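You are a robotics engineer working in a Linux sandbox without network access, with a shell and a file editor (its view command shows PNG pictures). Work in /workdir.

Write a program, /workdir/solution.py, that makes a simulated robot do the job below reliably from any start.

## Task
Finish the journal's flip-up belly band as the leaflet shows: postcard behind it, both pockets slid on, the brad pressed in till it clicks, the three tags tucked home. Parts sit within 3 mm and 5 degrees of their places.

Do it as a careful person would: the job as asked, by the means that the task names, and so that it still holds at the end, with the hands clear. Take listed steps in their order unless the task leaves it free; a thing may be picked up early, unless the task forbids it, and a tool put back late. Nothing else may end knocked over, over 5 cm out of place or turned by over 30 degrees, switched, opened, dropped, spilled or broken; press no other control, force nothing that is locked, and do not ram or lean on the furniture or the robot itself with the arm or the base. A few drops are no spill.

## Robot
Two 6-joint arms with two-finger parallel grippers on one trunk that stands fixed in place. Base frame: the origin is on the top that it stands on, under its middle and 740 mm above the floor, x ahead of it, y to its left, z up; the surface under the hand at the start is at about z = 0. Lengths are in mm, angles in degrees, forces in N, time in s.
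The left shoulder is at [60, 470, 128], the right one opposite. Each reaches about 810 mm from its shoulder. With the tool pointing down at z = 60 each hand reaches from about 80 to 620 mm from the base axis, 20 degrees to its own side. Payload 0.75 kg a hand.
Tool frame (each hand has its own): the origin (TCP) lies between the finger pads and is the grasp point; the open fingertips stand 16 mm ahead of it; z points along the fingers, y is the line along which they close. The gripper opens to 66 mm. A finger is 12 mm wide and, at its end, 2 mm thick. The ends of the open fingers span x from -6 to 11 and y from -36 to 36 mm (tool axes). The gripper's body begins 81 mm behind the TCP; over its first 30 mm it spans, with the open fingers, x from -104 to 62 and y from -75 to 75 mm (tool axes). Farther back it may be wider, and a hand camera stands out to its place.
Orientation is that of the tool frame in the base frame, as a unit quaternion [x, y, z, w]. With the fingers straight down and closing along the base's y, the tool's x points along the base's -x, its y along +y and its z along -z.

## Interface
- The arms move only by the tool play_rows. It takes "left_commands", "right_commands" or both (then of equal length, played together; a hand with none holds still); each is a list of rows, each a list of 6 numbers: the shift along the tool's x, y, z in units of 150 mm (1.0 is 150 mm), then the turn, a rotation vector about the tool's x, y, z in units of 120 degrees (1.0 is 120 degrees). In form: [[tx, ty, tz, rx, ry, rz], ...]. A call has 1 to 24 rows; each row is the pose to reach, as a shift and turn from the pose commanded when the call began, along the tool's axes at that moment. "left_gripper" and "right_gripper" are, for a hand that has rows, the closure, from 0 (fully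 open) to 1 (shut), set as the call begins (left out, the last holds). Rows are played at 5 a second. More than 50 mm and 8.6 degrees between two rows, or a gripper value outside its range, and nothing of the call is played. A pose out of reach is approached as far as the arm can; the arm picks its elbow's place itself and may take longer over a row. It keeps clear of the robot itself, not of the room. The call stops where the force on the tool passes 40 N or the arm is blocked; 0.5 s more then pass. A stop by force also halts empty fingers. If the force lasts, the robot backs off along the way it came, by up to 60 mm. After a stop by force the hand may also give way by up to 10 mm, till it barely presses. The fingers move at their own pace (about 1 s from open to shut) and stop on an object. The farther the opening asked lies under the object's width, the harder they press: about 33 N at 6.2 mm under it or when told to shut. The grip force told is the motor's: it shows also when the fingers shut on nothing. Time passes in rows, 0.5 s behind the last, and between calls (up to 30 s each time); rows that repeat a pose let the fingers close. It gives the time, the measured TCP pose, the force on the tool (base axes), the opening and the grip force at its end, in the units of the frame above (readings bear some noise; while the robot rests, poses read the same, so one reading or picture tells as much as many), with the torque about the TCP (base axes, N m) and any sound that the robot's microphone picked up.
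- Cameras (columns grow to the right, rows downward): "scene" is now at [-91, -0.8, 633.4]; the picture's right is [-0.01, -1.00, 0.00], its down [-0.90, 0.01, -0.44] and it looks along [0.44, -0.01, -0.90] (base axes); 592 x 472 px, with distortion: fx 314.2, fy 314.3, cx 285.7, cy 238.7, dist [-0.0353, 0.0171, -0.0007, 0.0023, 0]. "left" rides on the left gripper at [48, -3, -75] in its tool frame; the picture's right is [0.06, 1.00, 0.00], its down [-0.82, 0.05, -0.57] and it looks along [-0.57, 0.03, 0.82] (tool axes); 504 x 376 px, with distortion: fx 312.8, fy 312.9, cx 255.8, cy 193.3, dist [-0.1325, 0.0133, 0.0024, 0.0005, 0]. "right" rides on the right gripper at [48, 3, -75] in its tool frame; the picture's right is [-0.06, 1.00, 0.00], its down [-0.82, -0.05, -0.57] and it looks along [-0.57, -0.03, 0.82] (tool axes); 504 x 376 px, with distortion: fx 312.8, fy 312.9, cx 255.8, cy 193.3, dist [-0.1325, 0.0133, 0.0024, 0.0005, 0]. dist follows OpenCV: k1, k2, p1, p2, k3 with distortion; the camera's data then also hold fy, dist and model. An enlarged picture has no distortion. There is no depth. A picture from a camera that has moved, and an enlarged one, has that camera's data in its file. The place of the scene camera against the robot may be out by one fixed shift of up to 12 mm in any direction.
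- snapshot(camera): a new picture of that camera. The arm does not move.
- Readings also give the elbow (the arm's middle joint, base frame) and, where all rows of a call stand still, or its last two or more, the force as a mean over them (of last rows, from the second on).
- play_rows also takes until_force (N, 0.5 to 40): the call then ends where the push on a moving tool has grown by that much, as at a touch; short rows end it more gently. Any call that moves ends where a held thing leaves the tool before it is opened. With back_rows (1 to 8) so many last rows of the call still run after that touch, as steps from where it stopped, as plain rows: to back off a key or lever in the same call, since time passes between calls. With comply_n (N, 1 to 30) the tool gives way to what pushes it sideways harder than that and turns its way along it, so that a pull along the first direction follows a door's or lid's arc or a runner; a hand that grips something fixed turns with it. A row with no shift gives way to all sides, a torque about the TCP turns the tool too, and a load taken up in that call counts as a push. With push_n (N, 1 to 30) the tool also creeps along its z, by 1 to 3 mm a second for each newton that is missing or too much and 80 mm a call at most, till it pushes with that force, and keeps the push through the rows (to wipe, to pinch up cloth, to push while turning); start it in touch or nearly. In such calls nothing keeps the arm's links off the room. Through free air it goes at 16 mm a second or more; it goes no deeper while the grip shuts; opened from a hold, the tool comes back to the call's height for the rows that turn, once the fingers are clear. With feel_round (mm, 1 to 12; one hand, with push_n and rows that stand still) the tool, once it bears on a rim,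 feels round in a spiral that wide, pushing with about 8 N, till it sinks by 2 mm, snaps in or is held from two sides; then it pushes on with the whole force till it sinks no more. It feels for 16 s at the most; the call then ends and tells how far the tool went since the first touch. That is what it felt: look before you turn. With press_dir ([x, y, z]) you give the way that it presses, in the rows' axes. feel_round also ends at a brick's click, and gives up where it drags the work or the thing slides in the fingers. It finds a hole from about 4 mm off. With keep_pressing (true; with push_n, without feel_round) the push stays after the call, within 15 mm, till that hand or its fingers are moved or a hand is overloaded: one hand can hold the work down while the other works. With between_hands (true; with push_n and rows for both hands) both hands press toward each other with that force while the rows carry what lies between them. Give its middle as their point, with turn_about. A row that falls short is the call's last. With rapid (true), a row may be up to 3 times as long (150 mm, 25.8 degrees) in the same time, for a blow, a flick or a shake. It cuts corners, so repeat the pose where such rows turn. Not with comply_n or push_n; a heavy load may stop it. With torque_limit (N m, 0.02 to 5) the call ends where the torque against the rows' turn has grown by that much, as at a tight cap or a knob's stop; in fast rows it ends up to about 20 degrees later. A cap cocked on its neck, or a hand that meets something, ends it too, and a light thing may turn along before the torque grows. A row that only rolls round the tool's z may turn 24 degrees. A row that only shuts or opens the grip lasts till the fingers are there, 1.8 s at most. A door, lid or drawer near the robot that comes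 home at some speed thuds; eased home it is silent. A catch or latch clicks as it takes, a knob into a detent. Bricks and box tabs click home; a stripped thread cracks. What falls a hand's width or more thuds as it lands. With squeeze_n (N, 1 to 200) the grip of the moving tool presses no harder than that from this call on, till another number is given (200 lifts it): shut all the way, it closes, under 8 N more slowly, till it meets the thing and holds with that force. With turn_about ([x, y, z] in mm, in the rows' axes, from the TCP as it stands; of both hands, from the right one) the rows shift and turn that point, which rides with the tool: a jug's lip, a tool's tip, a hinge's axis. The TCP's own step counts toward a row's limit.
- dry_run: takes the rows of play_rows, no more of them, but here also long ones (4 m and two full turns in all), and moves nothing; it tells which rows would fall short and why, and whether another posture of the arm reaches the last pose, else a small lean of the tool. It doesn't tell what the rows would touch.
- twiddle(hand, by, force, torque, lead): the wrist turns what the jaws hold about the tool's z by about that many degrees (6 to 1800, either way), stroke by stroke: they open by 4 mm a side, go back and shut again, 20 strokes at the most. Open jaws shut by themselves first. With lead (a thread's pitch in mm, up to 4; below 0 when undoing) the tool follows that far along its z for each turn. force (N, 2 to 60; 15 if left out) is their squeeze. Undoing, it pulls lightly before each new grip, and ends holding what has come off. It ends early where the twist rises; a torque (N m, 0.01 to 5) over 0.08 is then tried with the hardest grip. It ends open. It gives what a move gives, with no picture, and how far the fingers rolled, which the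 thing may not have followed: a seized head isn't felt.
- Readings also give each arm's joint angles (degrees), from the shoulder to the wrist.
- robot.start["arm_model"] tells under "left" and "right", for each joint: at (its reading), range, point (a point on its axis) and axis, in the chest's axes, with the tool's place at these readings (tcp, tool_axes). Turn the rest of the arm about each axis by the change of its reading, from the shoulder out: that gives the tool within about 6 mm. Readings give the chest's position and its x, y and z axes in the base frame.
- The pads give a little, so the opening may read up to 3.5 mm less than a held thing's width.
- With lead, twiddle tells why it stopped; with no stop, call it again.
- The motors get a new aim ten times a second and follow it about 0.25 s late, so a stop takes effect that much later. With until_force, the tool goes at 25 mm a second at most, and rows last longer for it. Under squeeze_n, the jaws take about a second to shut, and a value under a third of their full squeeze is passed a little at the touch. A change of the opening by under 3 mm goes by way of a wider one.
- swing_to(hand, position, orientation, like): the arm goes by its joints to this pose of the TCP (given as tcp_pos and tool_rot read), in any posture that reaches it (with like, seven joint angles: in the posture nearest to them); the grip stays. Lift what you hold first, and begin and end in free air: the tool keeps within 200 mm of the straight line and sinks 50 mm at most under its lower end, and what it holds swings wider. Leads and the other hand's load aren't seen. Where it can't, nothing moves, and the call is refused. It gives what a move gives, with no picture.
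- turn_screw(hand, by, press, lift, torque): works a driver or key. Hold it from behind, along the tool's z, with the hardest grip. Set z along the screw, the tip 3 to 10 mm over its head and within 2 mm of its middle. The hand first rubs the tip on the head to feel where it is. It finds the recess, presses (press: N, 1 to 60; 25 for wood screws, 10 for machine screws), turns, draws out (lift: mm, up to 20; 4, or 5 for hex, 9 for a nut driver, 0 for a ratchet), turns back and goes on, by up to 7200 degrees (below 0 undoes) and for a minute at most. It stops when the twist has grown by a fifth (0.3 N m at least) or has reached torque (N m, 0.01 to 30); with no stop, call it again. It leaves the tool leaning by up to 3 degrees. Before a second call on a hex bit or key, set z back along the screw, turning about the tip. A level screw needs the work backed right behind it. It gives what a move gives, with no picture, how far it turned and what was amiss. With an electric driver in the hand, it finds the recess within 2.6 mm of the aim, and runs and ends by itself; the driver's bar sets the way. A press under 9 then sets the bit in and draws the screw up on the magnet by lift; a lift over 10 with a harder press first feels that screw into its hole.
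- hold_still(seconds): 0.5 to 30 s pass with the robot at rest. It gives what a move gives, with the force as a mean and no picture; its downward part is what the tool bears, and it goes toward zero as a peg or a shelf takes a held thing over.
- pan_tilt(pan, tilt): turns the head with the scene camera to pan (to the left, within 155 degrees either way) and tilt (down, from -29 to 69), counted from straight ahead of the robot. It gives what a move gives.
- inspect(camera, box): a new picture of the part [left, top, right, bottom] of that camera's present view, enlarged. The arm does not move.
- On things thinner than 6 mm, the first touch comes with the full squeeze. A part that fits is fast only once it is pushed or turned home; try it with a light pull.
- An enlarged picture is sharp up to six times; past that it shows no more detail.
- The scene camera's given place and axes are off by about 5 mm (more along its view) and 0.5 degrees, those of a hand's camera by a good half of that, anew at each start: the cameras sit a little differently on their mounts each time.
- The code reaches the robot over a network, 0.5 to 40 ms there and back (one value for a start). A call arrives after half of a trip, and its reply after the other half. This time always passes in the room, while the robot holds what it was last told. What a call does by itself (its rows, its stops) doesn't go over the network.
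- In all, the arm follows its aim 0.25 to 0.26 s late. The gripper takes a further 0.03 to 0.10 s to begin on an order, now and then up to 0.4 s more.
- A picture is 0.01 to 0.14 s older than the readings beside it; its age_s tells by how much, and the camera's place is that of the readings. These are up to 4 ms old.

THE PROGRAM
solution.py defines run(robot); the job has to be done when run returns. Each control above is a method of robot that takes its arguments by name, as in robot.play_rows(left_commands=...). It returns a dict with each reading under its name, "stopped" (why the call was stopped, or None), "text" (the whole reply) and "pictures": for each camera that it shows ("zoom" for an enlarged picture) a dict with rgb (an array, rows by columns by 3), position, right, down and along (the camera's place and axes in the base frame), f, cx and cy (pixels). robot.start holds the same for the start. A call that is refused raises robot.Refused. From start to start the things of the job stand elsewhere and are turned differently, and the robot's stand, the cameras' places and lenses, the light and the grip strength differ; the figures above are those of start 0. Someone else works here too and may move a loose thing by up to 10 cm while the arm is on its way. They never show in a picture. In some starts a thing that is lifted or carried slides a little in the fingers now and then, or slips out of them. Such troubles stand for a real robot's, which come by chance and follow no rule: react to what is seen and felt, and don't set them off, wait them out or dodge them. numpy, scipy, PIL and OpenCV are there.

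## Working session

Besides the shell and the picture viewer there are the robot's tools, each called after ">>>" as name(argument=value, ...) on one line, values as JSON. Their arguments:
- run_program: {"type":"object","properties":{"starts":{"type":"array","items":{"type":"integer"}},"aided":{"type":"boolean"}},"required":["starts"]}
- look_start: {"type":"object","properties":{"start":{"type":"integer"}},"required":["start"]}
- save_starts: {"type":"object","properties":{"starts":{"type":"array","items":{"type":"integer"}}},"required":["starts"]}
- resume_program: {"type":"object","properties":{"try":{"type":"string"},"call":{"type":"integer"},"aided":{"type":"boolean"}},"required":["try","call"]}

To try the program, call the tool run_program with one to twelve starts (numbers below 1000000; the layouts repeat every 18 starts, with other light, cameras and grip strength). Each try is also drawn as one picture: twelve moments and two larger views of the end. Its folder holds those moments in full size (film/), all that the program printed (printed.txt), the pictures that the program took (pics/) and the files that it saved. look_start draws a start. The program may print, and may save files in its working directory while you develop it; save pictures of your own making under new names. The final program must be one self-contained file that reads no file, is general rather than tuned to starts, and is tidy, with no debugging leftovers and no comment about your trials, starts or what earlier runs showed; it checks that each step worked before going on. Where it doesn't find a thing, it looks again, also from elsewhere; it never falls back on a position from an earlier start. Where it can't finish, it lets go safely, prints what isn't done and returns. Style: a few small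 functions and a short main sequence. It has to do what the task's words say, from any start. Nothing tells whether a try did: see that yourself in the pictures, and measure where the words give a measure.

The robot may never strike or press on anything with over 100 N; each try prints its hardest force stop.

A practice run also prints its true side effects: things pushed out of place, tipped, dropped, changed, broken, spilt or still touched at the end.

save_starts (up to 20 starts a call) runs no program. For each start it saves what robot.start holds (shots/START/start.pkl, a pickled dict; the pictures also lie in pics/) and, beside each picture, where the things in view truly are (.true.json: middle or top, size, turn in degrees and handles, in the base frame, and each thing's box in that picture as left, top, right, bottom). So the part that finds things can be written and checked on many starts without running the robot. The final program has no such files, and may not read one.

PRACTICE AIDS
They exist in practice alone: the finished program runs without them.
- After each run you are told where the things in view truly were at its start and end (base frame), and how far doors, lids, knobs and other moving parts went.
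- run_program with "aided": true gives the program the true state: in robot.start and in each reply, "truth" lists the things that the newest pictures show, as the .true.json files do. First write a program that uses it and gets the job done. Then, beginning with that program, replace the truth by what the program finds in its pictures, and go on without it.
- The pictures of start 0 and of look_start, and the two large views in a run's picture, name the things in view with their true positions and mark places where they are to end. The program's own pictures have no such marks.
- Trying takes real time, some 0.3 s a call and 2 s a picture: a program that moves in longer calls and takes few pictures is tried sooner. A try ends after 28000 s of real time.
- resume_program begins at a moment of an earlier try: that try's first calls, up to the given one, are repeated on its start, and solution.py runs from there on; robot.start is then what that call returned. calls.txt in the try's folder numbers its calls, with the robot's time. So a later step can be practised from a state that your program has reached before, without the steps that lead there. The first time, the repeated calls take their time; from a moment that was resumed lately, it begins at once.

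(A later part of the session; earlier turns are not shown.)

```bash
cd /workdir; cat src/c_shapes.py src/d_arm.py
```

```text
# ---------------------------------------------------------------- the things' outlines

# Colour keys: weights of log red, green and blue that are higher on a thing than around it.
YELLOW, MAGENTA, BLUE, GREEN = (.5, .5, -1), (.5, -1.2, .7), (-1, 0, 1), (-1, 1, 0)
KRAFT, PALE, BRIGHT, DARK = (.4, .3, -1), (-.2, -.1, .7), (.15, .15, .15), (-.15, -.15, -.15)
BRASS, CREAM, WINE = (.15, .3, -.8), (-1.2, .6, .8), (.5, -1.3, .6)


def outline(corners, top, thickness, key, step=4):
    """Edge pieces of a counter-clockwise polygon; each row: both ends, the thickness, the colour key."""
    rows = []
    for a, b in zip(corners, np.roll(corners, -1, axis=0)):
        cuts = np.linspace(a, b, int(norm(b - a) / step) + 2)
        rows += [np.r_[p, top, q, top, thickness, key] for p, q in zip(cuts, cuts[1:])]
    return np.array(rows)


def box(x0, x1, y0, y1):
    return np.array([(x0, y0), (x1, y0), (x1, y1), (x0, y1)])


def circle(x, y, radius, n=20):
    angles = np.linspace(0, 2 * np.pi, n, endpoint=False)
    return np.c_[np.cos(angles), np.sin(angles)] * radius * (1 + 3.3 / n ** 2) + (x, y)


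def mirrored(half):
    return np.array(half + [(x, -y) for x, y in half[::-1]], float)


def placed(shape, T):
    return np.c_[apply(T, shape[:, :3]), apply(T, shape[:, 3:6]), shape[:, 6:]]


def card(corners, key, button_x, button_key, thickness=1.6):
    return np.vstack([outline(corners, 1.6, thickness, key), outline(circle(button_x, 0, 7.4), 10.6, 9, button_key)])


def pocket(key):
    body, lip = outline(box(-29, 19, -28, 28), 10, 10, KRAFT), outline(box(19, 29, -28, 28), 5.8, 5.8, KRAFT)
    walls = np.vstack([body, lip])
    return np.vstack([outline(box(-28.5, 18.5, -27.5, 27.5), 10, 0, key, 3),
                      walls[(walls[:, 0] != 19) | (walls[:, 3] != 19)]])


def fingertips(half_opening):
    """The outline of both fingertips in the hand's frame, as the hand's camera sees them."""
    one = np.array([(-6.9, 5.8, 10), (-4.9, 1.6, 0), (-4.9, -0.2, 0), (5.1, -0.2, 0), (7.9, 0.6, 10)])
    rows = []
    for corners in (one + (0, half_opening, 0), ((one + (0, half_opening, 0)) * (1, -1, 1))[::-1]):
        for a, b in zip(corners, corners[1:]):
            cuts = np.linspace(a, b, 5)
            rows += [np.r_[p, q, 0, DARK] for p, q in zip(cuts, cuts[1:])]
    return np.array(rows)


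def rings(*sizes):
    return np.array([(x, y, z) for radius, z in sizes for x, y in circle(0, 0, radius, 24)])


# The brad's frame: the middle of its head, z away from the pin.
HEAD, PIN = rings((7.94, -4), (7.94, 4), (5, 7)), rings((1.2, -14), (2, -13), (2, -10), (2, -7), (2, -4))


def brad(eye):
    """The brad's outline as seen from a point in its own frame."""
    across = np.linalg.svd(eye[None])[2][1:]
    across[0] *= np.sign(np.cross(*across) @ eye * eye[2])

    def flat(points):
        return np.float32(points @ across.T / (1 - points @ eye / (eye @ eye))[..., None])
    rows = []
    for part, other in ((HEAD, PIN), (PIN, HEAD)):
        corners, cover = part[cv2.convexHull(flat(part), returnPoints=False).ravel()], cv2.convexHull(flat(other))
        for a, b in zip(corners, np.roll(corners, -1, axis=0)):
            cuts = np.linspace(a, b, int(norm(b - a) / 2.5) + 2)
            rows += [np.r_[p, q, 0, BRASS] for p, q in zip(cuts, cuts[1:]) if norm(flat(p) - flat(q)) > 0.6
                     and cv2.pointPolygonTest(cover, flat((p + q) / 2).tolist(), False) < 0]
    return np.array(rows)


def body(shape, T):
    """Points whose hull is about the space that a shape takes up."""
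    if shape is brad:
        return apply(T, np.vstack([HEAD, PIN]))
    return apply(T, np.vstack([shape[:, :3], shape[:, :3] - shape[:, 6:7] * (0, 0, 1)]))


FINGER = np.array([[(-5, 0, 0), (5, 0, 0), (-5, 2, 0), (-20, 33, 75), (26, 5, 75), (26, 60, 60)],
                   [(-22, 3, 60), (-23.5, 20, 60), (-23.5, 60, 60), (-20, 33, 75), (26, 5, 75), (26, 60, 60)]])
TAG = mirrored([(37.85, 11.4), (27.9, 21.35), (-34.9, 21.35), (-37.85, 18.4)])
SHAPES = {
    'postcard': card(box(-52, 52, -35, 35), YELLOW, -42, DARK),
    'rose pocket': pocket(MAGENTA),
    'blue pocket': pocket(BLUE),
    'kraft tag': card(TAG, YELLOW, 28, PALE),
    'striped tag': card(TAG * 0.995, CREAM, 28, (-.9, .6, 0), 0),
    'dotted tag': card(TAG, WINE, 28, YELLOW),
    'brad': brad,
    'journal': np.vstack([outline(box(3.55, 116.5, -114, 114), 22, 0, PALE, 6),
                          outline(box(-116.5, -3.55, -114, 114), 22, 0, BRIGHT, 6),
                          outline(box(-89.8, -42.8, -87.5, -32.5), 26.2, 0, GREEN)]),
}
GREEN_POCKET = at(-71.3, -60, 16.2, 180)
SHAPES['green pocket'] = placed(SHAPES['journal'], inv(GREEN_POCKET))
LID = np.c_[box(-29, 19, -28, 28), [10] * 4]
BAND = placed(outline(mirrored([(112, 6), (100.5, 13.8), (-106, 13.8)]), 28.3, 1.6, YELLOW), at(60, yaw=-90))


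# ---------------------------------------------------------------- an arm

# The hand's frame in the tool's: between the fingertips, z up the fingers, the camera on its -x side.
TIP = pose((3.6, 0, 16), np.diag([-1., 1, -1]))
JOINTS = [0, 1, 3, 4, 5, 6]


class Arm:
    """An arm with its hand camera. Its soft joints are led through their friction and steered by the
    readings; the readings' own errors (offset, shift) and the camera's place (eye) are calibrated."""

    def __init__(self, robot, side):
        self.robot, self.side, self.camera = robot, side, Camera(robot, side)
        self.sign = 1 if side == 'right' else -1
        model, chest = robot.start['arm_model'][side], np.array(robot.start['chest position'])
        self.zero, self.range = np.radians(model['at'])[JOINTS], np.radians(model['range'])[JOINTS]
        self.points, self.axes = np.array(model['point'])[JOINTS] + chest, np.array(model['axis'])[JOINTS]
        self.home = pose(model['tcp'] + chest, Rotation.from_matrix(np.transpose(model['tool_axes'])).as_matrix())
        self.offset, self.shift, self.bias, self.heard = np.zeros(6), np.zeros(3), np.zeros(6), ''
        self.read(robot.start)
        self.aim, self.unsure = self.q, False
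        self.eye = inv(self.chain(self.q)[0] @ TIP) @ camera_place(robot.start['pictures'][side])

    def chain(self, q):
        """The tool's pose and Jacobian at joint angles q."""
        T, axes, points = np.eye(4), [], []
        for axis, point, angle in zip(self.axes, self.points, q - self.zero):
            axes.append(T[:3, :3] @ axis)
            points.append(apply(T, point))
            R = rot(axis / norm(axis) * angle)
            T = T @ pose(point - R @ point, R)
        T = T @ self.home
        return T, np.vstack([np.cross(axes, T[:3, 3] - points).T, np.transpose(axes)])

    def read(self, reply):
        q = np.radians(reply[self.side + '_joint angles'])[JOINTS]
        T, J = self.chain(q)
        miss = reply[self.side + '_tcp_pos'] - T[:3, 3]
        self.q = q + J[:3].T @ np.linalg.solve(J[:3] @ J[:3].T + 2e4 * np.eye(3), miss)
        self.opening, self.grasp = reply[self.side + '_grip_width'], reply[self.side + '_grip_force']
        self.heard += str(reply.get('heard', ''))

    @property
    def hand(self):
        return pose(self.shift) @ self.chain(self.q + self.offset)[0] @ TIP

    def angles(self, hand, q=None):
        """The joint readings at which the hand has this pose, or None if it is out of reach."""
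        goal = pose(-self.shift) @ hand @ inv(TIP)
        if q is None:
            roll = (self.bearing(goal) - yaw_of(hand) + 180) % 360 - 180
            q = np.radians([self.sign * self.bearing(goal), 17, 92, 0, 69, self.sign * roll])
        for _ in range(40):
            T, J = self.chain(q + self.offset)
            change = np.linalg.solve(J, twist(T, goal))
            q = q + change / max(1, abs(change).max() / 0.3)
            if abs(change).max() < 1e-6:
                inside = (q > self.range[:, 0] + 0.04).all() and (q < self.range[:, 1] - 0.04).all()
                return q if inside and q[2] > np.radians(22) else None
        return None

    def reaches(self, *hands):
        """Whether the arm takes all these hand poses with ease."""
        return all(q is not None and q[2] > np.radians(42) and q[4] > np.radians(14) and abs(q[5]) < np.radians(160)
                   for q in map(self.angles, hands))

    def bearing(self, T):
        return np.degrees(np.arctan2(*(T[:2, 3] - self.points[0, :2])[::-1]))

    def lead(self, goal, q):
        """The command that takes the joints from q to goal against sag and friction."""
        far = (norm(self.chain(goal)[0][:2, 3] - self.points[0, :2]) - 320) / 170
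        sag = np.radians([0, -0.2 - 0.65 * far, 0, 0, 0, 0])
        friction = np.radians([0.13, 0.8 + 0.25 * far, 0.33, 0.12, 0.12, 0.15])
        return goal + sag + self.bias + friction * np.clip((goal - q) / np.radians(0.1), -1, 1)

    def play(self, commands, **options):
        for first in range(0, len(commands), 24):
            start = inv(self.chain(self.aim)[0])
            rows = [twist(np.eye(4), start @ self.chain(q)[0]) / np.repeat([150, np.radians(120)], 3)
                    for q in commands[first:first + 24]]
            try:
                reply = self.robot.play_rows(**{self.side + '_commands': np.array(rows).tolist()}, **options)
            except self.robot.Refused as refusal:
                raise Trouble(f'the {self.side} arm refused a move: {refusal}')
            self.read(reply)
            self.aim = commands[first:first + 24][-1]
            if reply['stopped'] or 'out of reach' in reply['text']:
                self.aim, self.unsure = self.q, True
                raise Trouble(f"the {self.side} arm was stopped ({reply['stopped'] or 'out of reach'})")
        return reply

    def path(self, goal, stride, turn):
        """Joint angles along the straight way to a hand pose."""
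        start, path = self.hand, [self.q]
        way = twist(start, goal)
        n = int(max(norm(way[:3]) / stride, np.degrees(norm(way[3:])) / turn)) + 1
        for i in range(1, n + 1):
            path.append(self.angles(moved(start, way * i / n), path[-1]))
            if path[-1] is None:
                raise Trouble(f'the {self.side} hand cannot reach {goal[:3, 3].round()}')
        return path

    def move(self, goal, stride=22):
        """Go straight through free air."""
        path = self.path(goal, stride, 5)
        commands = [self.lead(q, before) for before, q in zip(path, path[1:])]
        self.play(commands + commands[-1:])
        if self.unsure:  # a stop resets the robot's command; where the arm has got to tells what it is now
            self.aim, self.unsure = self.aim + self.q - path[-1], False

    def hop(self, goal, height=75):
        """Rise to a height, cross over and come down to goal."""
        if norm(twist(self.hand, goal) * [1, 1, 1, 99, 99, 99]) < 6:
            return
        height = max(height, goal[2, 3])
        if self.hand[2, 3] < height - 5:
            self.move(raised(self.hand, height - self.hand[2, 3]))
        self.move(raised(goal, height - goal[2, 3]))
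        if height > goal[2, 3] + 1:
            self.move(goal)

    def step(self, q, learn):
        self.play([self.lead(q, self.q)] * 2)
        if norm(twist(self.chain(q)[0], self.chain(self.q)[0])[:3]) > (5.5 if learn else 9):
            raise Trouble(f'the {self.side} hand has met something')
        self.bias = np.clip(self.bias + learn * np.clip(q - self.q, -0.004, 0.004), -0.02, 0.02)

    def glide(self, goal, within=0.5, stride=5, patience=6, learn=0.4):
        """Go straight in short steps, then settle till the hand is within so many mm."""
        path = self.path(goal, stride, 2)
        for q in path[1:]:
            self.step(q, learn)
        for _ in range(patience):
            if norm(twist(self.hand, goal) * [0.7, 0.7, 1, 30, 30, 30]) < within:
                break
            self.step(path[-1], learn)

    def lean(self, goal, within=0.7, stride=5, patience=0):
        """Glide towards a pose that may lie in a contact; the soft joints keep the push light."""
        self.glide(goal, within, stride, patience, learn=0)

    def grip(self, opening, squeeze=200):
        """Set the opening (mm); 0 shuts the fingers with that squeeze (N)."""
        for _ in range(6):
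            before = self.opening
            self.play([self.aim] * 2, squeeze_n=squeeze, **{self.side + '_gripper': 1 - opening / 66})
            if abs(self.opening - opening) < 1 or self.grasp > min(squeeze, 20) / 2 and before - self.opening < 1:
                break

    def picture(self, points, margin):
        """A picture of these points from the hand's camera, with the fingers blanked."""
        hand, finger = self.hand, FINGER + (0, self.opening / 2, 0)
        picture = self.camera.picture(hand @ self.eye, points, margin)
        return picture.without(*apply(hand, finger), *apply(hand, finger * (1, -1, 1)))
```

```bash
cd /workdir; cat src/e_task.py
```

```text
# ---------------------------------------------------------------- the job's measures

def on_band(v, lift=0):
    """A pocket's pose on the band, the band being lifted by so many degrees."""
    return at(60, 106, 27.5, roll=-lift) @ at(0, v - 106, -2.9)


# The parts in the leaflet's order: what each goes on or into, and its place there.
# The journal's frame has x across the pages and y up them; a pocket's has x towards its mouth.
PAGE, MOUTH, TUCKED = 22, -140.5, at(14, 0, 5.8)
HOMES = {
    'postcard': ('journal', at(60, 5, PAGE)),
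    'rose pocket': ('journal', on_band(50)),
    'blue pocket': ('journal', on_band(-40)),
    'brad': ('journal', at(60, -94, 32.3)),
    'kraft tag': ('rose pocket', TUCKED),
    'striped tag': ('blue pocket', TUCKED),
    'dotted tag': ('green pocket', TUCKED),
    'green pocket': ('journal', GREEN_POCKET),
}
ON_BAND = ('rose pocket', 'blue pocket')
BEYOND = np.c_[box(460, 900, -900, 900), [PAGE] * 4]  # where the leaflet stands
ROUGHLY, LEVEL = spread(4, 4, 1, 2), spread(2, 0.4, 0.3, 1.5)
PARKED = {'left': at(190, 400, 250, yaw=-30), 'right': at(190, -430, 250, yaw=30)}


class Desk:
    """The robot and what it knows of the things."""

    def __init__(self, robot):
        self.robot, self.scene = robot, Camera(robot, 'scene')
        self.left, self.right = Arm(robot, 'left'), Arm(robot, 'right')
        self.outlook = None                         # the scene camera's place
        self.where = {}                             # poses as last seen
        self.laid = {'green pocket': GREEN_POCKET}  # poses of started parts, on what they go on or into
        self.hold = None                            # the part that is in a hand
        self.stand = None                           # the postcard's stand on the board
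        self.folded = False

    def follow_journal(self):
        for name, (base, _) in [('green pocket', HOMES['green pocket']), *HOMES.items()]:
            if name in self.laid:
                self.where[name] = self.where[base] @ self.laid[name]

    def seat(self, name):
        """The pose to steer a part by. A pocket slides along the band, so its tag must lead it back to its place."""
        base = HOMES[name][0]
        astray = (inv(self.where[base]) @ self.where['journal'] @ HOMES[base][1])[1, 3] if base in ON_BAND else 0
        return self.where[base] @ at(0, np.clip(1.5 * astray, -5, 5))

    def covers(self, name, T):
        """What may hide some of the postcard or of a tag that lies at T."""
        base, place = HOMES.get(name, (None, None))
        if not name.endswith(('card', 'tag')) or base not in ('journal', *self.laid):
            return []
        x, y, z = apply(inv(self.where[base] @ place), T[:3, 3])
        if abs(x) > (80 if name == 'postcard' else 46) or abs(y) > 15 or z > 12:
            return []
        if name != 'postcard':
            return [apply(self.where[base], LID)]
        above = [body(SHAPES[other], self.where[other]) for other in self.laid if other not in (name, 'green pocket')]
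        return above + [body(BAND, self.where['journal'])] if self.folded else []


# ---------------------------------------------------------------- finding things

def look_for(desk, name, camera, place, doubt):
    """Seek a thing about its last place, then on its own side, then all over the table; None if it isn't there."""
    shape, height = SHAPES[name], 0 if name == 'journal' else 15
    areas = [(at(270, 70 if name == 'journal' else -200, height), 170, 180), (at(270, -20, height), 380, 180)]
    if name in desk.where:
        last = desk.where[name]
        areas.insert(0, (at(*last[:2, 3], min(last[2, 3], 2 * height), yaw_of(last)), 110, 24))
    for middle, reach, turn in areas:
        wide = camera.picture(place, middle[:3, 3], reach * 0.8 + norm(shape[:, :2], axis=1).max())
        T, _ = search(wide, shape, middle, reach, turn)
        close = camera.picture(place, body(shape, T), 30).without(*desk.covers(name, T))
        T, support = refit(close, shape, T, doubt, 9 if name == 'journal' else 4)
        if support > 0.55:
            return T
    return None


def survey(desk, name):
    """Find a thing with the scene camera or, failing that, with a hand's camera from high up."""
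    doubt = spread(5, 0.5, 0.3, 3) if name == 'journal' else spread(5, 2, 1.5, 3)
    T = look_for(desk, name, desk.scene, desk.outlook, doubt)
    for arm in (desk.right, desk.left):
        if T is None:
            arm.hop(at(250, -300 * arm.sign, 200, 80 * arm.sign))
            T = look_for(desk, name, arm.camera, arm.hand @ arm.eye, ROUGHLY)
            park(arm)
    if T is None:
        raise Trouble(f'the {name} is not to be seen')
    desk.where[name] = T
    return T


def observe(desk, arm, name, hiding=(), doubt=spread(2, 2, 1, 2), near=None, shape=None):
    """Measure a thing with a hand's camera, looking round about if it is not quite where it was."""
    shape, T, reach = SHAPES[name] if shape is None else shape, desk.where[name], 1.5 * doubt[0, 0] ** 0.5
    hiding = [*hiding, *desk.covers(name, T)]
    picture = arm.picture(body(shape, T) if near is None else near, 4 * reach).without(*hiding)
    found, support = refit(picture, shape, T, doubt, reach, enough=0.6)
    if support < 0.5:
        picture = arm.picture(body(shape, T), 50).without(*hiding)
        T = spot(picture, BRASS, T, 25) if shape is brad else search(picture, shape, T, 50, 12)[0]
        T, better = refit(picture, shape, T, 4 * doubt, 6)
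        found, support = (T, better) if better > 0.6 else (found, support)
    if support < 0.4:
        raise Trouble(f'the {name} is not where it was')
    desk.where[name] = found
    return found


def study_brad(arm, T, buttons):
    """Where the brad is and how it lies, from two low views of a spot; None if it isn't there."""
    views, best = [], (0.55, None)
    for turn in (-60, 60):
        arm.hop(at(*T[:2, 3], 55, arm.bearing(T) + turn) @ at(-35, pitch=-35))
        T = spot(arm.picture(T[:3, 3], 45).without(*buttons), BRASS, T, 30)
        views.append((arm.picture(T[:3, 3], 22).without(*buttons), T[:3, 3]))
    for tilt, yaw in [(0, 0), (180, 0)] + [(tilt, yaw) for tilt in (90, 135) for yaw in range(0, 360, 45)]:
        pictures = []
        for picture, middle in views:
            T, _ = fit([picture], brad, at(*middle, yaw, tilt), spread(8, 8, 8, 8), 6)
            pictures.append(copy.copy(picture))
            pictures[-1].camera = pose(-T[:3, 3]) @ picture.camera
        turned, support = fit(pictures, brad, at(yaw=yaw, pitch=tilt), spread(2, 2, 15, 15), 2)
        best = max(best, (support + 0.08 * (tilt == 0), pose(T[:3, 3]) @ turned), key=lambda x: x[0])
    return best[1]


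def find_brad(desk, arm):
    """Try the most brass-coloured spots in turn; the band and the postcard are much alike and come last."""
    survey(desk, 'dotted tag')
    buttons = [body(SHAPES[name][-20:], desk.where[name]) for name in ('dotted tag', 'postcard')]
    alike = [body(BAND, desk.where['journal']), body(SHAPES['postcard'], desk.where['postcard'])]
    table = at(270, -50, 22)
    picture = desk.scene.picture(desk.outlook, table[:3, 3], 330).without(*buttons, BEYOND)
    for skipped in (alike, [], []):
        T = spot(picture.without(*skipped), BRASS, table, 350)
        found = study_brad(arm, T, buttons)
        if found is not None:
            return found
        picture = picture.without(apply(T, rings((16, 0))))
    raise Trouble('the brad is not to be seen')


def band_is_down(desk):
    J = desk.where['journal']
    picture = desk.scene.picture(desk.outlook, body(BAND, J), 15)
    desk.folded = bool(fit([picture], BAND, J, spread(1.5, 0.3, 0.1, 0.7), 3)[1] > 0.5)
    return desk.folded


# ---------------------------------------------------------------- getting ready

def calibrate_eye(arm):
    """Find where the camera sits on the hand, from the open fingertips."""
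    tips, hand = fingertips(33), arm.hand
    pictures = [arm.camera.picture(hand @ arm.eye, apply(hand, (0, y, 3)), 16) for y in (-33, 33)]
    T = hand
    for reach in (6, 1.5):
        T, support = fit(pictures, tips, T, spread(3, 3, 0.01, 0.01), reach)
    if support < 0.5:
        raise Trouble(f'the {arm.side} camera does not show the fingertips')
    arm.eye = inv(T) @ hand @ arm.eye


def sight_journal(desk, arm):
    """The hand's true pose, from a view of the whole journal; the hand may lean some degrees off."""
    J, hand, shape = desk.where['journal'], arm.hand, SHAPES['journal']
    picture, best = arm.picture(body(shape, J), 60), (0, None)
    for lean in [(0, 0)] + [(4 * np.cos(a), 4 * np.sin(a)) for a in np.arange(6) * np.pi / 3]:
        guess = moved(hand, np.radians([0, 0, 0, *lean, 0]))
        picture.camera = guess @ arm.eye
        T, _ = search(picture, shape, J, 45, 8)
        T, _ = fit([picture], shape, T, spread(8, 10, 4, 3), 12)
        T, support = fit([picture], shape, T, spread(3, 5, 2, 2), 2)
        best = max(best, (support, J @ inv(T) @ guess), key=lambda x: x[0])
        if support > 0.75:
            break
    return best[1] if best[0] > 0.6 and norm(twist(hand, best[1])[:3]) < 35 else None


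def calibrate(desk, arm):
    """Find the errors of an arm's joint readings, from views of the journal."""
    sights, J = [], desk.where['journal']
    arm.offset, arm.shift = np.zeros(6), np.zeros(3)
    for u, v, z, yaw, pitch in [(60, -70, 150, 45, 0), (90, -30, 110, 90, -15), (60, -100, 90, 0, 0)]:
        goal = J @ at(arm.sign * u, v, z, 90 + arm.sign * yaw, pitch)
        if arm.angles(goal) is None or goal[0, 3] < 100:
            continue
        arm.move(goal)
        arm.glide(goal, within=2, patience=3)
        if not sights:
            calibrate_eye(arm)
        true = sight_journal(desk, arm)
        if true is None:
            continue
        sights.append((arm.q, true))

        def misses(x):
            off = [twist(pose(x[6:]) @ arm.chain(q + x[:6])[0] @ TIP, T) for q, T in sights]
            return np.r_[(off / np.repeat([0.6, 0.003], 3)).ravel(),
                         x / np.r_[np.radians([0.7, 0.6, 0.7, 2.3, 2, 2.6]), 8, 8, 3]]
        x = least_squares(misses, np.zeros(9), loss='soft_l1').x
        arm.offset, arm.shift = x[:6], x[6:]
    park(arm)
    if norm((survey(desk, 'journal') - J)[:2, 3]) > 4:
        raise Trouble('the journal has been moved')
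    if not sights:
        raise Trouble(f'the {arm.side} camera does not show the journal')


def park(arm):
    if norm(twist(arm.hand, PARKED[arm.side])[:3]) > 40:
        if arm.hand[2, 3] < 70:
            arm.move(raised(arm.hand, 75 - arm.hand[2, 3]))
        arm.move(PARKED[arm.side])


def get_ready(desk):
    """Take both hands out of the way and level the scene camera on the journal."""
    for arm in (desk.left, desk.right):
        if norm(twist(arm.hand, PARKED[arm.side])[:3]) > 40:
            arm.move(at(-90) @ arm.hand)
            park(arm)
    desk.robot.pan_tilt(pan=0, tilt=58)
    desk.outlook = camera_place(desk.robot.snapshot(camera='scene')['pictures']['scene'])
    J = look_for(desk, 'journal', desk.scene, desk.outlook, spread(5, 15, 1, 3))
    if J is None:
        raise Trouble('the journal is not to be seen')
    desk.where['journal'] = at(*J[:2, 3], 0, yaw_of(J))
    desk.outlook = desk.where['journal'] @ inv(J) @ desk.outlook
    desk.follow_journal()
    for name in set(SHAPES) - {'journal', 'green pocket', 'brad'}:
        T = look_for(desk, name, desk.scene, desk.outlook, spread(5, 2, 1.5, 3))
        if T is not None:
            desk.where[name] = T


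def make_room(desk):
    """Ease the journal over if the right hand cannot reach across it, or get between it and the trunk."""
    for _ in range(4):
        J = survey(desk, 'journal')
        too_far, too_near = apply(J, (60, -100, 0))[1] - 75, 90 - apply(J, (60, -150, 0))[0]
        if too_far <= 0 and too_near <= 0:
            return
        heading, way = (0, too_far + 20) if too_far > 0 else (90, too_near + 10)
        start = J @ at(yaw=heading) @ at(-138, 0, 14)
        desk.left.hop(start, 100)
        desk.left.move(start @ at(13 + way), stride=4)
        desk.left.move(desk.left.hand @ at(-10))
        park(desk.left)
    raise Trouble('the journal is out of reach')


# ---------------------------------------------------------------- holding a part

class Hold:
    """A part in a hand; grasp is the pose on it that the hand was meant to take."""

    def __init__(self, desk, arm, name, grasp):
        self.desk, self.arm, self.name, self.origin = desk, arm, name, desk.where[name]
        x, _, z = (inv(arm.hand) @ self.origin @ grasp)[:3, 3]
        self.inhand = at(x, 0, z) @ inv(grasp)

    @property
    def pose(self):
        return self.arm.hand @ self.inhand

    def hand_for(self, goal):
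        return goal @ inv(self.inhand)

    def body(self):
        return body(SHAPES[self.name], self.pose)

    def check(self):
        """Measure how the part sits in the fingers."""
        if self.arm.opening < 1 or self.arm.grasp < 4:
            raise Trouble(f'the {self.name} is not in the fingers')
        picture = self.arm.picture(self.body(), 8).without(*self.desk.covers(self.name, self.pose))
        T, support = refit(picture, SHAPES[self.name], self.pose, spread(1.5, 1.5, 2, 2), 3, enough=0.6)
        if support < 0.4:
            raise Trouble(f'the {self.name} sits badly in the fingers')
        self.inhand = inv(self.arm.hand) @ T

    def sight(self, **view):
        """Measure the part in the fingers, then what it goes on or into; returns the pose of that."""
        self.check()
        base, hiding = HOMES[self.name][0], self.body()
        if base != 'journal':
            P = self.desk.where[base]
            view = dict(doubt=LEVEL, near=apply(P, LID * (1.5, 1.5, 1)))
            hiding = apply(P, np.maximum(apply(inv(P), hiding), (22, -np.inf, -np.inf)))
        return observe(self.desk, self.arm, base, [hiding], **view)

    def lift(self):
        """Take the part up; a tag that may be caught in its pocket is drawn out first."""
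        if self.name.endswith('tag') and self.desk.covers(self.name, self.pose):
            P = self.desk.where[HOMES[self.name][0]]
            self.arm.move(pose(P[:3, 0] * (64 - (inv(P) @ self.pose)[0, 3])) @ self.arm.hand, stride=5)
        self.arm.lean(raised(self.arm.hand, 12), stride=4.1)
        self.arm.move(raised(self.arm.hand, 12))
        self.check()

    def carry(self, goal):
        """Carry the part low over the other things, so that it would not fall far."""
        hand = self.hand_for(goal)
        self.arm.hop(hand, hand[2, 3] + 52 - body(SHAPES[self.name], goal)[:, 2].min())

    def release(self):
        self.desk.where[self.name], self.desk.hold = self.pose, None
        self.arm.grip(min(self.arm.opening + 14, 66))
        self.arm.move(raised(self.arm.hand, 25), stride=6)
        self.arm.grip(66)

    def set_down(self, goal):
        self.carry(raised(goal, 10))
        self.check()
        self.arm.glide(self.hand_for(raised(goal, 4)), within=1)
        self.arm.lean(self.hand_for(raised(goal, 0.5)))
        self.release()


def opening_for(name):
    return 66 if name in ON_BAND else 28


def has_room(desk, name, grasp):
    """Whether the open fingers, at this pose on a part, keep off the journal and the other parts."""
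    tips = apply(desk.where[name] @ grasp, [(x, side * (opening_for(name) / 2 + y), z) for x in (-9, 9)
                                            for side in (-1, 1) for y, z in ((0, 0), (5, 0), (9, 10), (13, 20))])
    for other in set(desk.where) - {name, 'brad', 'green pocket'}:
        shape, points = SHAPES[other], apply(inv(desk.where[other]), tips)
        inside = (abs(points[:, :2]) < shape[:, :2].max(0)).all(1)
        if (inside & (points[:, 2] < np.median(shape[:, 2]) - 2.5)).any():
            return False
    return True


def look_at(desk, arm, name, grasp):
    """Hold the open hand over a part and measure it."""
    arm.hop(raised(desk.where[name] @ grasp, 50))
    return observe(desk, arm, name, doubt=ROUGHLY)


def take(desk, arm, name, grasp):
    """Close the hand on a part that it has looked at."""
    arm.move(desk.where[name] @ grasp @ at(z=18))
    goal = observe(desk, arm, name) @ grasp
    arm.grip(opening_for(name))
    arm.glide(goal @ at(z=10), within=1.2)
    arm.glide(goal @ at(z=3), within=0.8)
    arm.lean(goal, patience=2)
    if (inv(goal) @ arm.hand)[2, 3] > 3:
        raise Trouble(f'the fingers do not get down to the {name}')
    desk.hold = Hold(desk, arm, name, grasp)
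    arm.grip(0, 200 if name == 'brad' else 12 if name in ON_BAND else 15)
    return desk.hold
```

```bash
cd /workdir; cat src/f_steps.py
```

```text
# ---------------------------------------------------------------- the band

def fold_band(desk):
    """Tip the band over from behind with the shut fingers; from lower down if it has fallen back."""
    arm = desk.right
    for first in (120, 172, None):
        J = survey(desk, 'journal')
        if band_is_down(desk):
            return
        if first is None:
            raise Trouble('the band has not folded down')
        points = [apply(J @ at(52, 106, 27.5, roll=-angle), (0, -110, 0)) for angle in range(first, 45, -12)]
        arcs = [[at(*point, heading, -55) for point in points] for heading in (90, 80, 70)]
        arc = next((arc for arc in arcs if arm.reaches(*arc)), arcs[0])
        aside = pose(J[:3, 0] * 70) @ arc[0]
        arm.grip(0)
        arm.hop(aside, 150)
        for goal in arc:
            arm.move(goal, stride=8)
        arm.move(pose(J[:3, 0] * 70 + (0, 0, 20)) @ arm.hand)
        arm.grip(66)
        park(arm)


# ---------------------------------------------------------------- the postcard, the pockets and the tags

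def grip_for(desk, name):
    """The arm for a part, and its hand's pose on it, leaning as little as the reach allows (None if too far)."""
    arm, (base, place) = desk.left if name == 'dotted tag' else desk.right, HOMES[name]
    grasp = {'postcard': at(-42, 0, 5.5, 180), 'pocket': at(0, 0, 1.8, 90),
             'tag': at(28, 0, 5.5, 90 * arm.sign)}[name.split()[-1]]
    for lean in (-15, -22, -30) if name == 'postcard' else (0, -10, -20, -30):
        if arm.reaches(*(raised(T @ grasp @ at(pitch=lean), 25) for T in (desk.where[name], desk.where[base] @ place))):
            return arm, grasp @ at(pitch=lean)
    return arm, None


def bring_over(desk, name):
    """Move a pocket or a tag that is out of reach or hemmed in to the postcard's empty stand."""
    goal = desk.stand @ (at(-22, -10, yaw=135) if name == 'dotted tag' else at())
    if name.endswith('tag'):
        grasps = [at(28, 0, 5.5, yaw) for yaw in (-90, 90, 180, 0, 135, -135, 45, -45)]
    else:
        grasps = [at(x, 0, 6, yaw) for x in (-4, 8, -18) for yaw in (180, 0)] + [at(0, y, 3, 90) for y in (-17, 17)]
    for arm, lean, grasp in itertools.product((desk.right, desk.left), (0, -20), grasps):
        grasp = grasp @ at(pitch=lean)
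        hands = [raised(T @ grasp, 25) for T in (desk.where[name], goal)]
        if arm.reaches(*hands) and tilt_of(hands[0]) < 35 and has_room(desk, name, grasp):
            look_at(desk, arm, name, grasp)
            hold = take(desk, arm, name, grasp)
            hold.lift()
            hold.set_down(goal)
            return park(arm)


def lay_postcard(hold):
    """Lay the postcard on the page; if the band is down already, beside it, to go under it."""
    place = HOMES['postcard'][1] @ at(-72 * hold.desk.folded)
    hold.carry(raised(hold.desk.where['journal'] @ place, 20))
    hold.arm.glide(hold.hand_for(raised(hold.sight() @ place, 4)), within=1)


def thread_pocket(hold):
    """Hold a pocket's channel before the band's tip and feel it on, from a little high to a little low."""
    desk, arm = hold.desk, hold.arm
    hold.carry(raised(desk.where['journal'] @ on_band(MOUTH - 10), 14))
    for _ in range(3):
        arm.glide(hold.hand_for(raised(hold.sight() @ on_band(MOUTH - 8), 1.5)), within=1)
        corner = apply(desk.where['journal'] @ at(z=PAGE), box(0, 120, -120, -30) @ np.eye(2, 3))
        J = hold.sight(near=corner, shape=np.vstack([SHAPES['journal'], BAND]))
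        arm.glide(hold.hand_for(raised(J @ on_band(MOUTH - 2), 1.2)), within=0.7)
        for height in np.linspace(1.2, -1.8, 7):
            arm.lean(hold.hand_for(raised(J @ on_band(MOUTH + 5), height)), stride=20)
            if (inv(J) @ hold.pose)[1, 3] > MOUTH + 3:
                break
        if (inv(hold.sight()) @ hold.pose)[1, 3] > MOUTH + 2:
            return arm.lean(hold.hand_for(J @ on_band(MOUTH + 20, 0.3)))
    raise Trouble(f'the {hold.name} does not go onto the band')


def start_tag(hold):
    """Rest a tag's nose on its pocket's lip and push it into the slot."""
    def nose_at(P, x, height):
        return hold.hand_for(P @ at(x, 0, 5.8 + height, pitch=-1.5) @ at(38))
    arm = hold.arm
    hold.carry(nose_at(hold.desk.where[HOMES[hold.name][0]], 27, 16) @ hold.inhand)
    for press in (1, 2, 0):
        arm.glide(nose_at(hold.sight(), 26, 5), within=1)
        P = hold.sight()
        arm.glide(nose_at(P, 24.5, 2.5), within=0.7)
        for x in (24, 20, 16, 12):
            arm.lean(nose_at(P, x, -press))
        P = hold.sight()
        if apply(inv(P) @ hold.pose, (-38, 0, 0))[0] < 16:
            return
        arm.lean(nose_at(P, 25, 1))
    raise Trouble(f'the {hold.name} does not go into its pocket')


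def is_started(name, T, slack):
    """Whether a part with this pose, on what it goes on or into, only has to slide to its place."""
    off = inv(HOMES[name][1]) @ T
    x, y, z = off[:3, 3]
    inside = {'postcard': -75 < x < 12 and abs(y) < 12, 'pocket': abs(x) < 4 and T[1, 3] > MOUTH + 6,
              'tag': -6 < x < 40 and abs(y) < 5}[name.split()[-1]]
    return inside and abs(z) < slack and abs(yaw_of(off)) < 15 and tilt_of(off) < 6


def slide_home(hold):
    """Slide a started part to its place in stages, measuring it after each."""
    desk, name, (base, place) = hold.desk, hold.name, HOMES[hold.name]
    desk.laid[name] = inv(desk.where[base]) @ hold.pose
    for stage in range(9):
        B = hold.sight()
        desk.laid[name] = inv(desk.where[base]) @ hold.pose
        if abs((inv(place) @ desk.laid[name])[0, 3]) < 8:
            B = desk.seat(name)
        x, y, z = apply(inv(B @ place), hold.pose[:3, 3])
        if norm((x, y, z / 2.5)) < 0.7 + 0.1 * stage:
            break
        if name.endswith('pocket'):
            short = min(y + 40, 0)
            goal = on_band(place[1, 3] + short, 2 if short < 0 else 0.3)
        else:
            short = np.sign(x) * max(abs(x) - 20, 0)
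            goal = place @ at(short, 0, 0.4)
        if abs(short) > 0:
            hold.arm.move(hold.hand_for(B @ goal), stride=5)
        else:
            hold.arm.glide(hold.hand_for(B @ goal), within=0.6, patience=4, learn=0.15)
            if norm((x, y, z / 2.5)) < 1.2 + 0.2 * stage:
                break
    desk.laid[name] = inv(desk.where[base]) @ hold.pose
    hold.release()


def look_home(desk, arm, name, grasp):
    """Hold the open hand over a part's place and measure what it goes on or into."""
    base, place = HOMES[name]
    arm.hop(raised(desk.where[base] @ place @ grasp, 50))
    J = observe(desk, arm, 'journal', doubt=ROUGHLY)
    desk.follow_journal()
    if base in ON_BAND:
        desk.laid[base] = inv(J) @ observe(desk, arm, base, doubt=LEVEL)


def place_part(desk, name):
    """Get a flat part to its place from wherever it is now, till a look from above finds it there."""
    kind, (base, place) = name.split()[-1], HOMES[name]
    if name not in desk.laid:
        survey(desk, name)
        grasp = grip_for(desk, name)[1]
        if name == 'postcard':
            band_is_down(desk)
        elif not desk.covers(name, desk.where[name]) and (grasp is None or not has_room(desk, name, grasp)):
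            bring_over(desk, name)
    for tolerance in (1.5, 1.7, 2, 2.4, 2.8):
        arm, grasp = grip_for(desk, name)
        if grasp is None:
            raise Trouble(f'the {name} is out of reach')
        if kind == 'tag' or norm((desk.where[name] - desk.where['journal'])[:2, 3]) < 170:
            look_home(desk, arm, name, grasp)
        slack = 2.2 if desk.laid.pop(name, None) is None else 3.3
        T = look_at(desk, arm, name, grasp)
        if name == 'dotted tag' and desk.covers(name, T):
            observe(desk, arm, base, doubt=spread(2, 2, 1, 1.5), near=apply(desk.where[base], LID * (1.5, 1.5, 1)))
        if is_started(name, inv(desk.where[base]) @ T, slack):
            desk.laid[name], off = inv(desk.where[base]) @ T, inv(desk.seat(name) @ place) @ T
            if norm(off[:2, 3]) < tolerance and abs(yaw_of(off)) < 1.5 * tolerance:
                return
        hold = take(desk, arm, name, grasp)
        if name == 'postcard' and desk.stand is None:
            desk.stand = at(*hold.origin[:3, 3], yaw_of(hold.origin))
        if name not in desk.laid:
            hold.lift()
            {'postcard': lay_postcard, 'pocket': thread_pocket, 'tag': start_tag}[kind](hold)
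        slide_home(hold)
    raise Trouble(f'the {name} does not stay in its place')


# ---------------------------------------------------------------- the brad

BY_THE_HEAD = at(0, 0, 0.5, pitch=-20)


def hand_over_brad(desk, T):
    """Take a fallen brad by its pin with the right hand, and from there by its head with the left."""
    left, right = desk.left, desk.right
    headward = np.degrees(np.arctan2(T[1, 2], T[0, 2])) if tilt_of(T) < 165 else right.bearing(T) + 180
    for slant, heading in [(slant, headward + turn) for slant in (30, 0, 60) for turn in (180, 0)]:
        grasp = at(0, 0, -10, pitch=180 - slant)
        hand = spun(T, heading) @ grasp
        if -50 < np.degrees(np.arcsin(-hand[2, 0])) < 33 and hand[2, 2] > 0 and right.reaches(hand):
            break
    else:
        raise Trouble('the brad lies where its pin cannot be taken')
    desk.where['brad'] = spun(T, heading)
    look_at(desk, right, 'brad', grasp)
    hold = take(desk, right, 'brad', grasp)
    hold.lift()
    right.move(raised(right.hand, 60))
    right.move(at(320, -10, 130, 90, slant / 2 - 80))
    hold.check()
    desk.where['brad'] = spun(hold.pose, -90)
    left.hop(desk.where['brad'] @ at(z=60) @ BY_THE_HEAD)
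    for gap in (30, 14):
        left.glide(observe(desk, left, 'brad', doubt=ROUGHLY) @ at(z=gap) @ BY_THE_HEAD, within=1, stride=8)
    left.glide(observe(desk, left, 'brad') @ BY_THE_HEAD)
    desk.hold = Hold(desk, left, 'brad', BY_THE_HEAD)
    left.grip(0)
    if not 12 < left.opening < 18:
        desk.hold = hold
        left.grip(66)
        left.move(desk.where['brad'] @ at(z=60) @ BY_THE_HEAD)
        raise Trouble('the left hand has missed the brad')
    desk.hold.origin = desk.where['journal'] @ at(-60, 30, PAGE + 14, 45)
    right.grip(30)
    right.move(right.hand @ at(z=60), stride=10)
    right.grip(66)
    park(right)
    return desk.hold


def press_brad(desk):
    """Take the brad by its head, find the band's hole with its pin and press till it clicks."""
    T, arm = find_brad(desk, desk.right), desk.right
    if tilt_of(T) > 25:
        hold = hand_over_brad(desk, T)
    else:
        desk.where['brad'] = spun(T, yaw_of(desk.where['journal']) + 135)
        look_at(desk, arm, 'brad', BY_THE_HEAD)
        hold = take(desk, arm, 'brad', BY_THE_HEAD)
        hold.lift()
    arm, place = hold.arm, HOMES['brad'][1] @ at(yaw=90 + 45 * hold.arm.sign)
    hold.carry(raised(desk.where['journal'] @ place, 28))
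    for x, y in (0, 0), (1.5, 0), (-1.5, 0), (0, 1.5), (0, -1.5), (3, 0), (-3, 0):
        arm.glide(hold.hand_for(hold.sight() @ place @ at(x, y, 15)), within=1)
        hole, arm.heard = hold.sight() @ place @ at(x, y), ''
        arm.glide(hold.hand_for(raised(hole, 12)))
        for height in (9, 7, 5, 3, 1, -1, -3, -5):
            arm.lean(hold.hand_for(raised(hole, height)), stride=20)
            if 'snap' in arm.heard or 'click' in arm.heard:
                arm.lean(hold.hand_for(raised(hole, height - 1)), stride=20)
                arm.lean(arm.hand)
                desk.laid['brad'] = place
                return hold.release()
            if (hold.pose - hole)[2, 3] > height + 4.5:
                break
    raise Trouble('the brad does not click in')


# ---------------------------------------------------------------- the whole job

def clear_hands(desk):
    """Leave a started part where it is and put any other back, then open and park both hands."""
    hold = desk.hold
    if hold is not None:
        try:
            hold.check()
            if hold.name not in desk.laid:
                hold.arm.move(raised(hold.arm.hand, 15))
                hold.set_down(hold.origin)
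        except Trouble:
            desk.laid.pop(hold.name, None)
    if desk.hold is not None:
        hold.release()
    for arm in (desk.left, desk.right):
        if arm.opening < 60:
            arm.grip(66)
        park(arm)


def attempt(desk, step, *arguments):
    """Do a step; if it goes wrong, clear the hands and do it again from what is to be seen then."""
    for _ in range(6):
        try:
            step(desk, *arguments)
            clear_hands(desk)
            return True
        except Trouble as trouble:
            print(trouble)
            with contextlib.suppress(Trouble):
                clear_hands(desk)
    return False


def finish(desk, name):
    make_room(desk)
    desk.follow_journal()
    if name == 'band':
        fold_band(desk)
    elif name == 'brad':
        press_brad(desk)
    else:
        place_part(desk, name)


# The leaflet's order. A part that comes up again is looked at, and set right if later work has shifted it.
STEPS = ['postcard', 'band', 'rose pocket', 'blue pocket', 'postcard', 'rose pocket', 'brad',
         'kraft tag', 'striped tag', 'dotted tag', 'postcard', 'kraft tag', 'striped tag']


def run(robot):
    desk, done = Desk(robot), {}
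    if attempt(desk, get_ready) and all(attempt(desk, calibrate, arm) for arm in (desk.left, desk.right)):
        for name in STEPS:
            is_new = name not in done
            done[name] = attempt(desk, finish, name)
            if is_new and not done[name]:
                break
    missing = [name for name in dict.fromkeys(STEPS) if not done.get(name)]
    print('Not done: ' + ', '.join(missing) if missing else 'The belly band is finished.')
```

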